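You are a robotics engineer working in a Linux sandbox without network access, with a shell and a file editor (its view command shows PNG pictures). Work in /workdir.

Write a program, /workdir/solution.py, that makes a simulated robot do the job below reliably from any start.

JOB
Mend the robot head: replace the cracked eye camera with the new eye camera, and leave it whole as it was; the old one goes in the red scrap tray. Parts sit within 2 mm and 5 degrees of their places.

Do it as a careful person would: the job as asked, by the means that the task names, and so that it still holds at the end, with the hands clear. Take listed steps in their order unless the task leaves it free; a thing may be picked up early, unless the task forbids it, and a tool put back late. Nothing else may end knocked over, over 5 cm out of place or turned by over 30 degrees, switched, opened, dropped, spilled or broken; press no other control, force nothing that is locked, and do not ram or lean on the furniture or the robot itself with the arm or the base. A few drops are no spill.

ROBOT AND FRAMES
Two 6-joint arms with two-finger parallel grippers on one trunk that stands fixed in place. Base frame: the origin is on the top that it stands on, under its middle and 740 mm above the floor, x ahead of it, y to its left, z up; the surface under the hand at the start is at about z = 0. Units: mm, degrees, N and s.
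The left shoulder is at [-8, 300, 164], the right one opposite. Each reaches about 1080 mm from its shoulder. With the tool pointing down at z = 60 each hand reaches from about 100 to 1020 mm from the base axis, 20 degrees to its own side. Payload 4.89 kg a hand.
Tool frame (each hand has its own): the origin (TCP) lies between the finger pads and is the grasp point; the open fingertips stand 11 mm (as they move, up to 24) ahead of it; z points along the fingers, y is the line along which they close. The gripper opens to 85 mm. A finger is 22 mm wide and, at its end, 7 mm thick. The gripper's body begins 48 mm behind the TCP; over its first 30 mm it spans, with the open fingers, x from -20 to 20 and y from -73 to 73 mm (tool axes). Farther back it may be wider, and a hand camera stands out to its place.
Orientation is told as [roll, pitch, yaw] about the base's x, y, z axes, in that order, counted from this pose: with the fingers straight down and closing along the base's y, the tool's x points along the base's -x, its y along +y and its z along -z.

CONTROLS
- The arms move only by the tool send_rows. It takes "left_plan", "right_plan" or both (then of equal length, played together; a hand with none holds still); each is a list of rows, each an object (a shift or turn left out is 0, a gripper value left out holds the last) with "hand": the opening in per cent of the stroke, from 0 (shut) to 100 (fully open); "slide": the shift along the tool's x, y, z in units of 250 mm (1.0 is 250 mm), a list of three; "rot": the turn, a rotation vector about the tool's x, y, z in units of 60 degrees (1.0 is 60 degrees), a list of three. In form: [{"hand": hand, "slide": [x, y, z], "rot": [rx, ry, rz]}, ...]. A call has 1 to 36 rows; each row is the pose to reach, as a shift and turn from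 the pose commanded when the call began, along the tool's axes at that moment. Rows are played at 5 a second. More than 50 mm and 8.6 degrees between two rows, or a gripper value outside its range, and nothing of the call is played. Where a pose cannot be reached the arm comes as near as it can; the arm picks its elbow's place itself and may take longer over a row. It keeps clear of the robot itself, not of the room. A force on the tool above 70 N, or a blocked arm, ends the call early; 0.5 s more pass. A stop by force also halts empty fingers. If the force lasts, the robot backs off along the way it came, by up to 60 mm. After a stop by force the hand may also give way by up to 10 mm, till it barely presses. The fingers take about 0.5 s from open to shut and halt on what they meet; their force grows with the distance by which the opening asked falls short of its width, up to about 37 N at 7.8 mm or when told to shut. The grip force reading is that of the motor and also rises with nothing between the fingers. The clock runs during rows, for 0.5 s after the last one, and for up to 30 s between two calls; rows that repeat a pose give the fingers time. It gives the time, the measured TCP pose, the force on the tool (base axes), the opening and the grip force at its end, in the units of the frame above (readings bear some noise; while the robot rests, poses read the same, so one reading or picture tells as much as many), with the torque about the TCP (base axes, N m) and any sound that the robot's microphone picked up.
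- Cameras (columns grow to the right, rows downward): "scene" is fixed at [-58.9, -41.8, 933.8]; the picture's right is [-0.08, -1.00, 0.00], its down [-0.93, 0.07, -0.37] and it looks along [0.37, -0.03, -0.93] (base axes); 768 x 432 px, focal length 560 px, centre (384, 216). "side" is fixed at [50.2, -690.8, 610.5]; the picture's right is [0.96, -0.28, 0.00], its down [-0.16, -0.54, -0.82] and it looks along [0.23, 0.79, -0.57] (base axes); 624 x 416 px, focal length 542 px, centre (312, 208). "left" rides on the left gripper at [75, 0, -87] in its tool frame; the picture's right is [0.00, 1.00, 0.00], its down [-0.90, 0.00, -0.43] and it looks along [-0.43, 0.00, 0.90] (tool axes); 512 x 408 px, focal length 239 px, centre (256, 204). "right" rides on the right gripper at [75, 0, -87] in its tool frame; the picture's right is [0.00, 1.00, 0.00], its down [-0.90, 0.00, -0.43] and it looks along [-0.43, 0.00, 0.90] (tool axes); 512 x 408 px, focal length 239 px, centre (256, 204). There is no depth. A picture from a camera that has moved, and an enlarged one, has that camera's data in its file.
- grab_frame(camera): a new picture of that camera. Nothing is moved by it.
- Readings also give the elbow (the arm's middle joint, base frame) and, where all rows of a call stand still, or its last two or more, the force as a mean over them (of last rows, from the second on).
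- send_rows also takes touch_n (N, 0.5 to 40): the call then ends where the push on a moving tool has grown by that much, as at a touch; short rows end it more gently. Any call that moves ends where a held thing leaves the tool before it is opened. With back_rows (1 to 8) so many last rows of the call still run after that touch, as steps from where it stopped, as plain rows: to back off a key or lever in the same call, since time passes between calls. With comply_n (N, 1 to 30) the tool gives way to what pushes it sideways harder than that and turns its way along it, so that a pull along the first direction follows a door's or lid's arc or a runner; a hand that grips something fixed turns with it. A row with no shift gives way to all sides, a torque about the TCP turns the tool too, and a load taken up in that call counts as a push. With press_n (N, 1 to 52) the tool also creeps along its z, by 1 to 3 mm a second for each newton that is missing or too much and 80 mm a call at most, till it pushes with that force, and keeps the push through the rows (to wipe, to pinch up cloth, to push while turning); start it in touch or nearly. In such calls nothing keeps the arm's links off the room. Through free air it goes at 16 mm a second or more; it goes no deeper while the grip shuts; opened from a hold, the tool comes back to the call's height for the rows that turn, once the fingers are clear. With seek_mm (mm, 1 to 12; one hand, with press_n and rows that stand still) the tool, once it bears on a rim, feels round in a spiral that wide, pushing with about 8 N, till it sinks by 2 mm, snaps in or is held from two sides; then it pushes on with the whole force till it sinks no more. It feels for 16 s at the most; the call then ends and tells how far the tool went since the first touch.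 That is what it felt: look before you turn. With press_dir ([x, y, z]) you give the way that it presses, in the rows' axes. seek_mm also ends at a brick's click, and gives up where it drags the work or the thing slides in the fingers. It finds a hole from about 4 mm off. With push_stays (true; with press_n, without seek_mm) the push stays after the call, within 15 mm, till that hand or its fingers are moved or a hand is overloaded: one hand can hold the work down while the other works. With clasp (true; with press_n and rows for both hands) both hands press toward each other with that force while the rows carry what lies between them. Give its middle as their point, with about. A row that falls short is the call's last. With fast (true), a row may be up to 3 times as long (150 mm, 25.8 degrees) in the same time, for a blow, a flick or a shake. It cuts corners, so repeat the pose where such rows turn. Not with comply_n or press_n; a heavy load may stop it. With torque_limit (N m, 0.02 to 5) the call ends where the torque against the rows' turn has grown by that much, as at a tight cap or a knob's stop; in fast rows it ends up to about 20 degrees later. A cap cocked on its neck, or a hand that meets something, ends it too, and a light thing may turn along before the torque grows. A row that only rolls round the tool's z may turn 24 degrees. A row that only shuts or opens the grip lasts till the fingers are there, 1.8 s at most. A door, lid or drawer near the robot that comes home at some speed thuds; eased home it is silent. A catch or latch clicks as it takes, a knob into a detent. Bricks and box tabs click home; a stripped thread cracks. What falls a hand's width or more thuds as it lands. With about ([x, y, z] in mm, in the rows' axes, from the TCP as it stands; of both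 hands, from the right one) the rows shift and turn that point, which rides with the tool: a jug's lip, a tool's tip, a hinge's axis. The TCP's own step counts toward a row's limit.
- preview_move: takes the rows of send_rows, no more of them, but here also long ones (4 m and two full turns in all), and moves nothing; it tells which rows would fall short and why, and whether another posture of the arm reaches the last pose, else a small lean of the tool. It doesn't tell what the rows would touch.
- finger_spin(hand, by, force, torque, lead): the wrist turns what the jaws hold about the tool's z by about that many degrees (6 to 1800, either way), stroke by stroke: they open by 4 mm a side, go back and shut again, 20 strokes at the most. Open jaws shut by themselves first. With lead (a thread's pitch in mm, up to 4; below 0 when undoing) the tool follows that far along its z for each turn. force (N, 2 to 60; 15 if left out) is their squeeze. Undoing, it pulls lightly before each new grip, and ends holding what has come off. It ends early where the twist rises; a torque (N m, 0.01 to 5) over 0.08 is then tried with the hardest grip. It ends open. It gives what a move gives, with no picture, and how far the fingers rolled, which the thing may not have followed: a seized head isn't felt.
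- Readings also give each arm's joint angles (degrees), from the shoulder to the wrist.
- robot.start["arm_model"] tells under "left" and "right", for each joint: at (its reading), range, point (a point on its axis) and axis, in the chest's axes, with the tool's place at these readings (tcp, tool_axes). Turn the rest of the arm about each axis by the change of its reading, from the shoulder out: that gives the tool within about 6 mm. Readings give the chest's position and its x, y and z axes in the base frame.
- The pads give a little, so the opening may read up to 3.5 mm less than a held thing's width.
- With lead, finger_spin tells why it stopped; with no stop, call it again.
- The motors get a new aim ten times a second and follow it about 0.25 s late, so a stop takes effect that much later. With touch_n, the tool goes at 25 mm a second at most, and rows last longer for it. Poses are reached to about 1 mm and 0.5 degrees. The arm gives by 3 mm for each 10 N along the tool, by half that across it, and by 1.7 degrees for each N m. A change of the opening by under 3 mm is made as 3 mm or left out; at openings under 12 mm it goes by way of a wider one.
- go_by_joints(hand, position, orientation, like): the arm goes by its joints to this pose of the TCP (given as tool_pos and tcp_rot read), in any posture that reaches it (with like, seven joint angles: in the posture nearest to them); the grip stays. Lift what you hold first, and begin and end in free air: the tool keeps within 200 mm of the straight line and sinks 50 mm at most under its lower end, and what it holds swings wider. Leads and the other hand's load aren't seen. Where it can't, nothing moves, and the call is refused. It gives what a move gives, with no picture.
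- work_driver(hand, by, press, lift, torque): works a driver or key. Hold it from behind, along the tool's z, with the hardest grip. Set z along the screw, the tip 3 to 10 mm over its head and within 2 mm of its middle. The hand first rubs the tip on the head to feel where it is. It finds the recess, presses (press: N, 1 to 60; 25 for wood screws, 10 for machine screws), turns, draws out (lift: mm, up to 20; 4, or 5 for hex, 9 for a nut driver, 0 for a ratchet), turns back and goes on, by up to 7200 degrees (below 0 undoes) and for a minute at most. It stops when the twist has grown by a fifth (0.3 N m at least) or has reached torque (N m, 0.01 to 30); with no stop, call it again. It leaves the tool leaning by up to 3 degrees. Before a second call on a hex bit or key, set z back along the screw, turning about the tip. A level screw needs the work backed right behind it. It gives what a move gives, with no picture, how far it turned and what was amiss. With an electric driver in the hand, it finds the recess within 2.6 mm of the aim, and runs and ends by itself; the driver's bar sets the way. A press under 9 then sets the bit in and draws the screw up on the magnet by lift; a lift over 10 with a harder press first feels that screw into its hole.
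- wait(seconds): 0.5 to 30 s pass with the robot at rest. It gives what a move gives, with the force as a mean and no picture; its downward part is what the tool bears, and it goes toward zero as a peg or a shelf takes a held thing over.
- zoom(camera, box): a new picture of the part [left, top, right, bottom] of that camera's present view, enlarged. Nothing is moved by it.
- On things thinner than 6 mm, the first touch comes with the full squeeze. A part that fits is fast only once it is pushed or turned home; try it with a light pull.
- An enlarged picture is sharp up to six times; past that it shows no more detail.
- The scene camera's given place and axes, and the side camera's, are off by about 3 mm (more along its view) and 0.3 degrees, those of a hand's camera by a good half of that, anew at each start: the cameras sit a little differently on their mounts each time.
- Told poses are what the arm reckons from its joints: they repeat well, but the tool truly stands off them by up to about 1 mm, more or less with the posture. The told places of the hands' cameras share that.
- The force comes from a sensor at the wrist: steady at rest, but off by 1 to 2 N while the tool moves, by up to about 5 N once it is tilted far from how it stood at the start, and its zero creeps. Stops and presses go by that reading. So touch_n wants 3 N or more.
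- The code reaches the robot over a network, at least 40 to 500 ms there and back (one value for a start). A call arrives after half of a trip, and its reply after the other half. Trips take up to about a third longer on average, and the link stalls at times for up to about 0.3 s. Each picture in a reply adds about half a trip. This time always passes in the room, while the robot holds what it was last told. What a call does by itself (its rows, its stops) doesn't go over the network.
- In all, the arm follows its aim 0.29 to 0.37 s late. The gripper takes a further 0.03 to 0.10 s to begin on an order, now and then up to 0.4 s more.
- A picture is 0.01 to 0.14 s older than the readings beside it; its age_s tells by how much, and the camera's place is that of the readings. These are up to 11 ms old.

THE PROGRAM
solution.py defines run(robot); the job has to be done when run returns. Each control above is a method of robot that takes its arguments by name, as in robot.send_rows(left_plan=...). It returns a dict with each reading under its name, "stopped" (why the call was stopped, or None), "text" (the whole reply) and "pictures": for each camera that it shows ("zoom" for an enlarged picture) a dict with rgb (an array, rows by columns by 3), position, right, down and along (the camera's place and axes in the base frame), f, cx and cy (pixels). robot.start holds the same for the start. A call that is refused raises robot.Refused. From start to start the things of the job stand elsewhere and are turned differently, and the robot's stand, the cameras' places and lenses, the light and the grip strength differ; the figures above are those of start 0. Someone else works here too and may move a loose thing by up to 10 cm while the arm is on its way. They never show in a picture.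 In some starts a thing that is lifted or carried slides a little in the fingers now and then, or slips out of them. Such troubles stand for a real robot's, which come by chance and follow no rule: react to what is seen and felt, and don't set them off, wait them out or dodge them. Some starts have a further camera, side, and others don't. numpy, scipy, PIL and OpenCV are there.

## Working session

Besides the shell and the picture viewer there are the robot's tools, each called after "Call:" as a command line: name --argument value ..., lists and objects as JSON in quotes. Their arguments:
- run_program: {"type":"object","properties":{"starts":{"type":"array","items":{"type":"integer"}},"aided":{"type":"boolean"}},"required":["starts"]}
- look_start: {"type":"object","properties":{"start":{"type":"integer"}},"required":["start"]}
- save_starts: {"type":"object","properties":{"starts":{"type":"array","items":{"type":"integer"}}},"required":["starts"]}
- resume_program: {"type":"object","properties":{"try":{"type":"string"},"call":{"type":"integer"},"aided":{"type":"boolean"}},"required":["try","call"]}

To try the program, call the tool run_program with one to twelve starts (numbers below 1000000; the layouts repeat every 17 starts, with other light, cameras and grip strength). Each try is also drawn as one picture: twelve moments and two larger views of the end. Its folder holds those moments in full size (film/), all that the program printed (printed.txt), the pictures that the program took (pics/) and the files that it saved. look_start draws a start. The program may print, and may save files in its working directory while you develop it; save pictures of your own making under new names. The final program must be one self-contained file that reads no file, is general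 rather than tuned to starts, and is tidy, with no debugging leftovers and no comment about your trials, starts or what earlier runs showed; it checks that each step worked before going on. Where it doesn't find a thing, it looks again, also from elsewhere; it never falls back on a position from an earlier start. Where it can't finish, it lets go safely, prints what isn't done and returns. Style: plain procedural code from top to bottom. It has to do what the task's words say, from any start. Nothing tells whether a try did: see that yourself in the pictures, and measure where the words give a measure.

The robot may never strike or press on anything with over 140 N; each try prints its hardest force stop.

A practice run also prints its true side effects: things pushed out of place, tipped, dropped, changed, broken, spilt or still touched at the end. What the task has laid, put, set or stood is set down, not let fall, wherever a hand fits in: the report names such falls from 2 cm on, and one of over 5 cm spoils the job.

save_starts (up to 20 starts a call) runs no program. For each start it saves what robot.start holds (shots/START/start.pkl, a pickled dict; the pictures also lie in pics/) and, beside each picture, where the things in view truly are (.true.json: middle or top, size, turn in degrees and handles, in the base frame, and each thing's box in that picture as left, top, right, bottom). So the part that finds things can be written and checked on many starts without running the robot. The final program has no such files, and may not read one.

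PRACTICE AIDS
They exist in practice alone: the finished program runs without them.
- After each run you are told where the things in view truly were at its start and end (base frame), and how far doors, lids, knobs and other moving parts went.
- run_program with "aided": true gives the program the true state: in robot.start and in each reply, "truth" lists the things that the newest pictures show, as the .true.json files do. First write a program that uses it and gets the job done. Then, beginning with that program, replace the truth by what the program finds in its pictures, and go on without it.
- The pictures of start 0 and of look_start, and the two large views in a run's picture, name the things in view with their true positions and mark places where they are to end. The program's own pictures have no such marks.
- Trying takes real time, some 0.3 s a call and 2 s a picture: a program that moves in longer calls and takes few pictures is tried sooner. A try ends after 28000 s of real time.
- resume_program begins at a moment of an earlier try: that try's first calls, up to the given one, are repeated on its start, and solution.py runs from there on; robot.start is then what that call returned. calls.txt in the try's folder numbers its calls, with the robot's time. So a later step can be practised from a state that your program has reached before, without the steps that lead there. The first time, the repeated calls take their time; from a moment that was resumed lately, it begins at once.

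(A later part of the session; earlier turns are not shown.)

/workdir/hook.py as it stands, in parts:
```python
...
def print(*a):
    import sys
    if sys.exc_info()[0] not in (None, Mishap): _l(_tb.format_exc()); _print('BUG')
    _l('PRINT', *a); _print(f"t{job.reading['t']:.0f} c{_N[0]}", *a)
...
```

View /workdir/chk_8008.png

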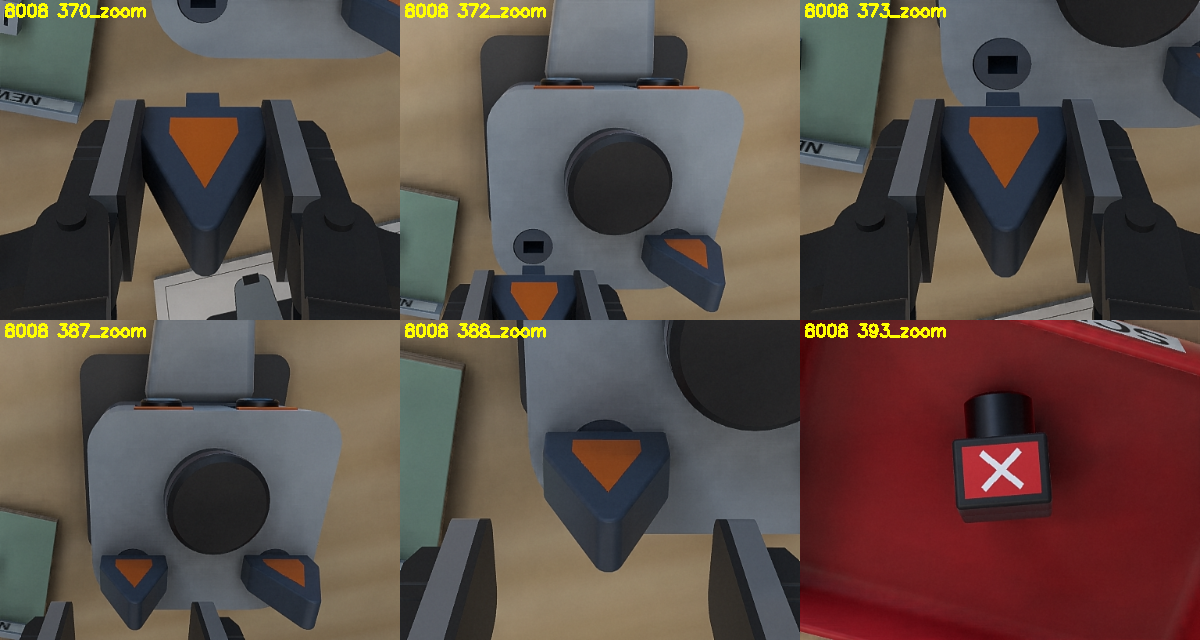

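View /workdir/chk_8011.png

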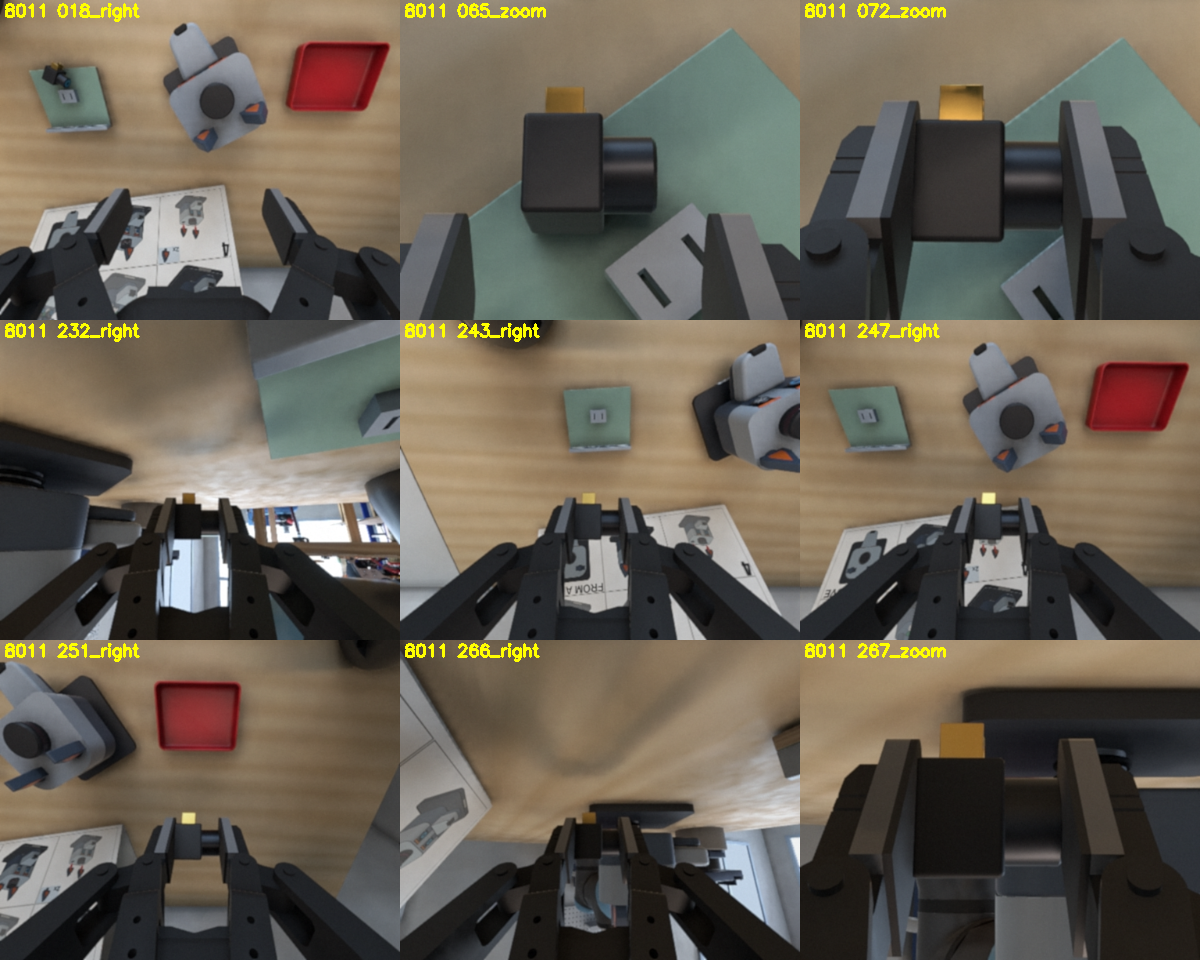

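```bash
cd /workdir && cmp solution.py runs/048_start8011/solution.py && cmp solution.py runs/047_start8000/solution.py && echo identical; python3 - <<'E'
import cv2,glob,numpy as np
fs=[f for f in sorted(glob.glob('runs/048_start8006/pics/*.png')) if '/000_' not in f]
print(len(fs))
ims=[]
for f in fs[8:38]:
    im=cv2.resize(cv2.imread(f),(230,184)); cv2.putText(im,f.split('/')[-1][:-4],(4,14),0,0.5,(0,255,255),1); ims.append(im)
cv2.imwrite('chk_8006.png',np.vstack([np.hstack(ims[i:i+6]) for i in range(0,30,6)]))
E
```

```text
identical
90
```

View /workdir/chk_8006.png

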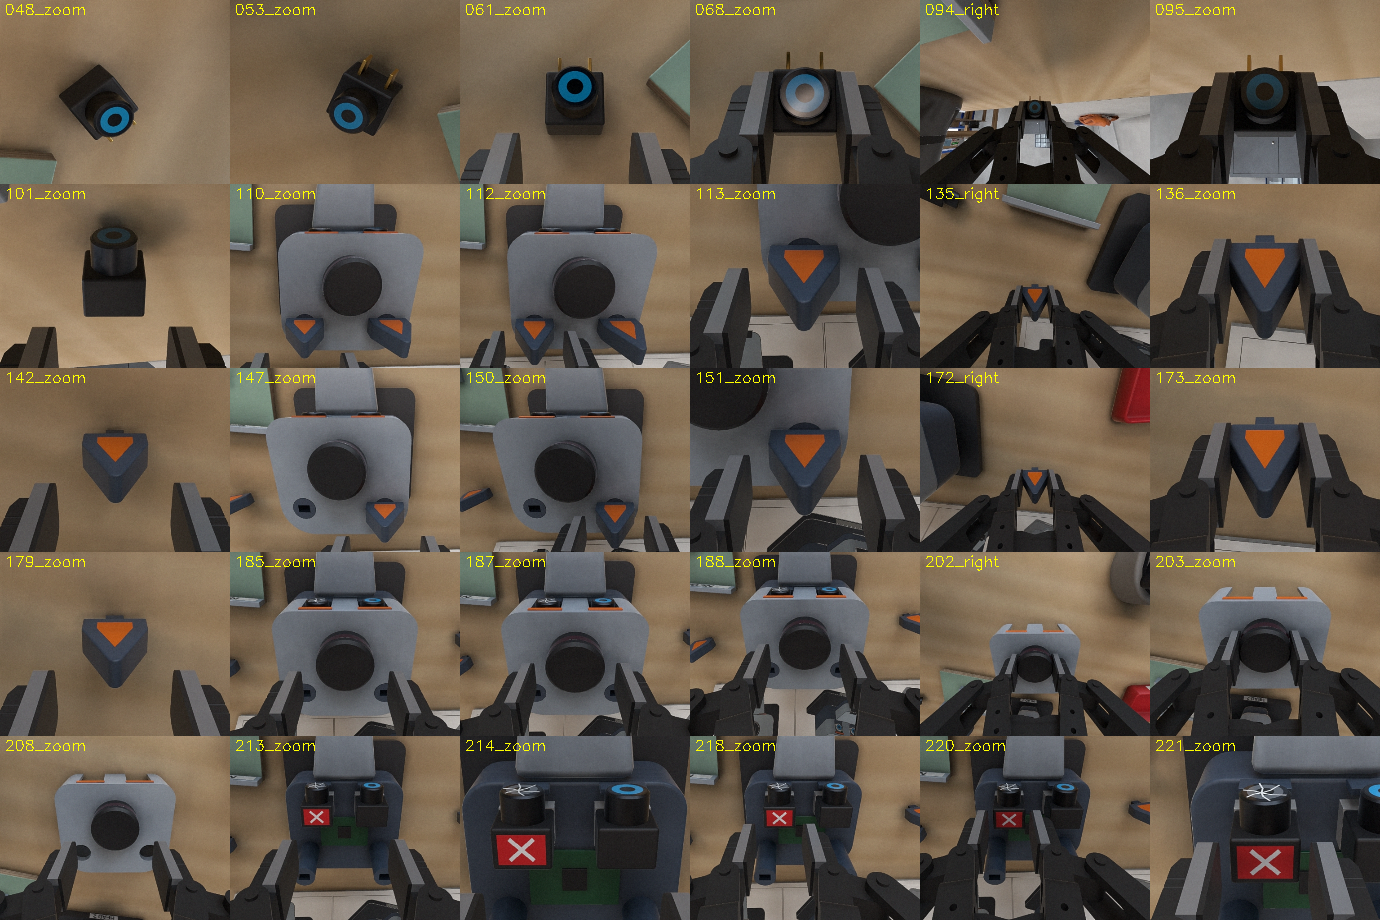

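```bash
cd /workdir && python3 - <<'E'
import cv2,glob,numpy as np
fs=[f for f in sorted(glob.glob('runs/048_start8006/pics/*.png')) if '/000_' not in f]
ims=[]
for f in fs[38:68]:
    im=cv2.resize(cv2.imread(f),(230,184)); cv2.putText(im,f.split('/')[-1][:-4],(4,14),0,0.5,(0,255,255),1); ims.append(im)
cv2.imwrite('chk_8006b.png',np.vstack([np.hstack(ims[i:i+6]) for i in range(0,30,6)]))
E
```

```text
(no output)
```

View /workdir/chk_8006b.png

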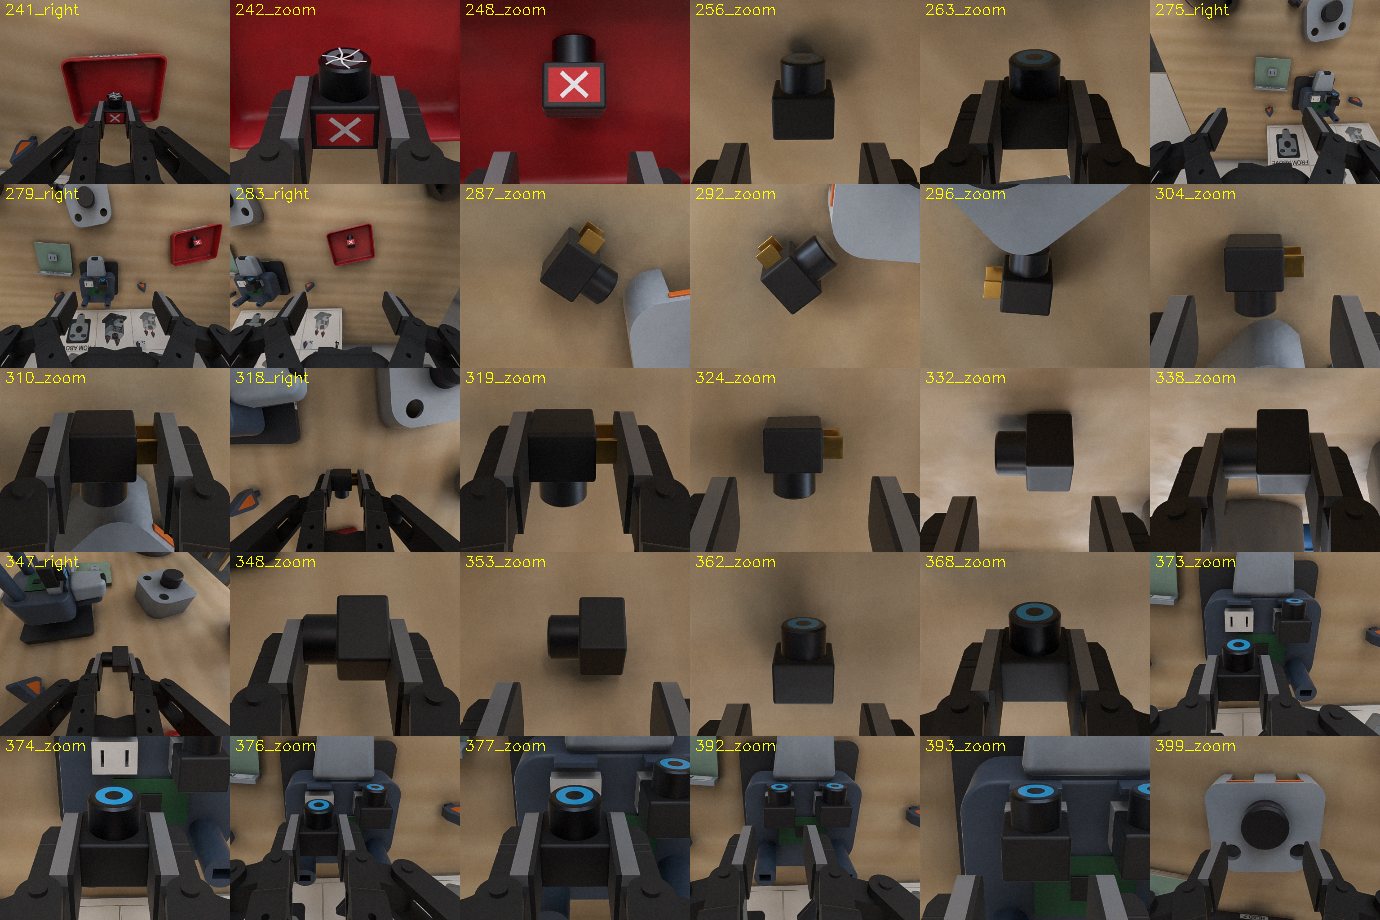

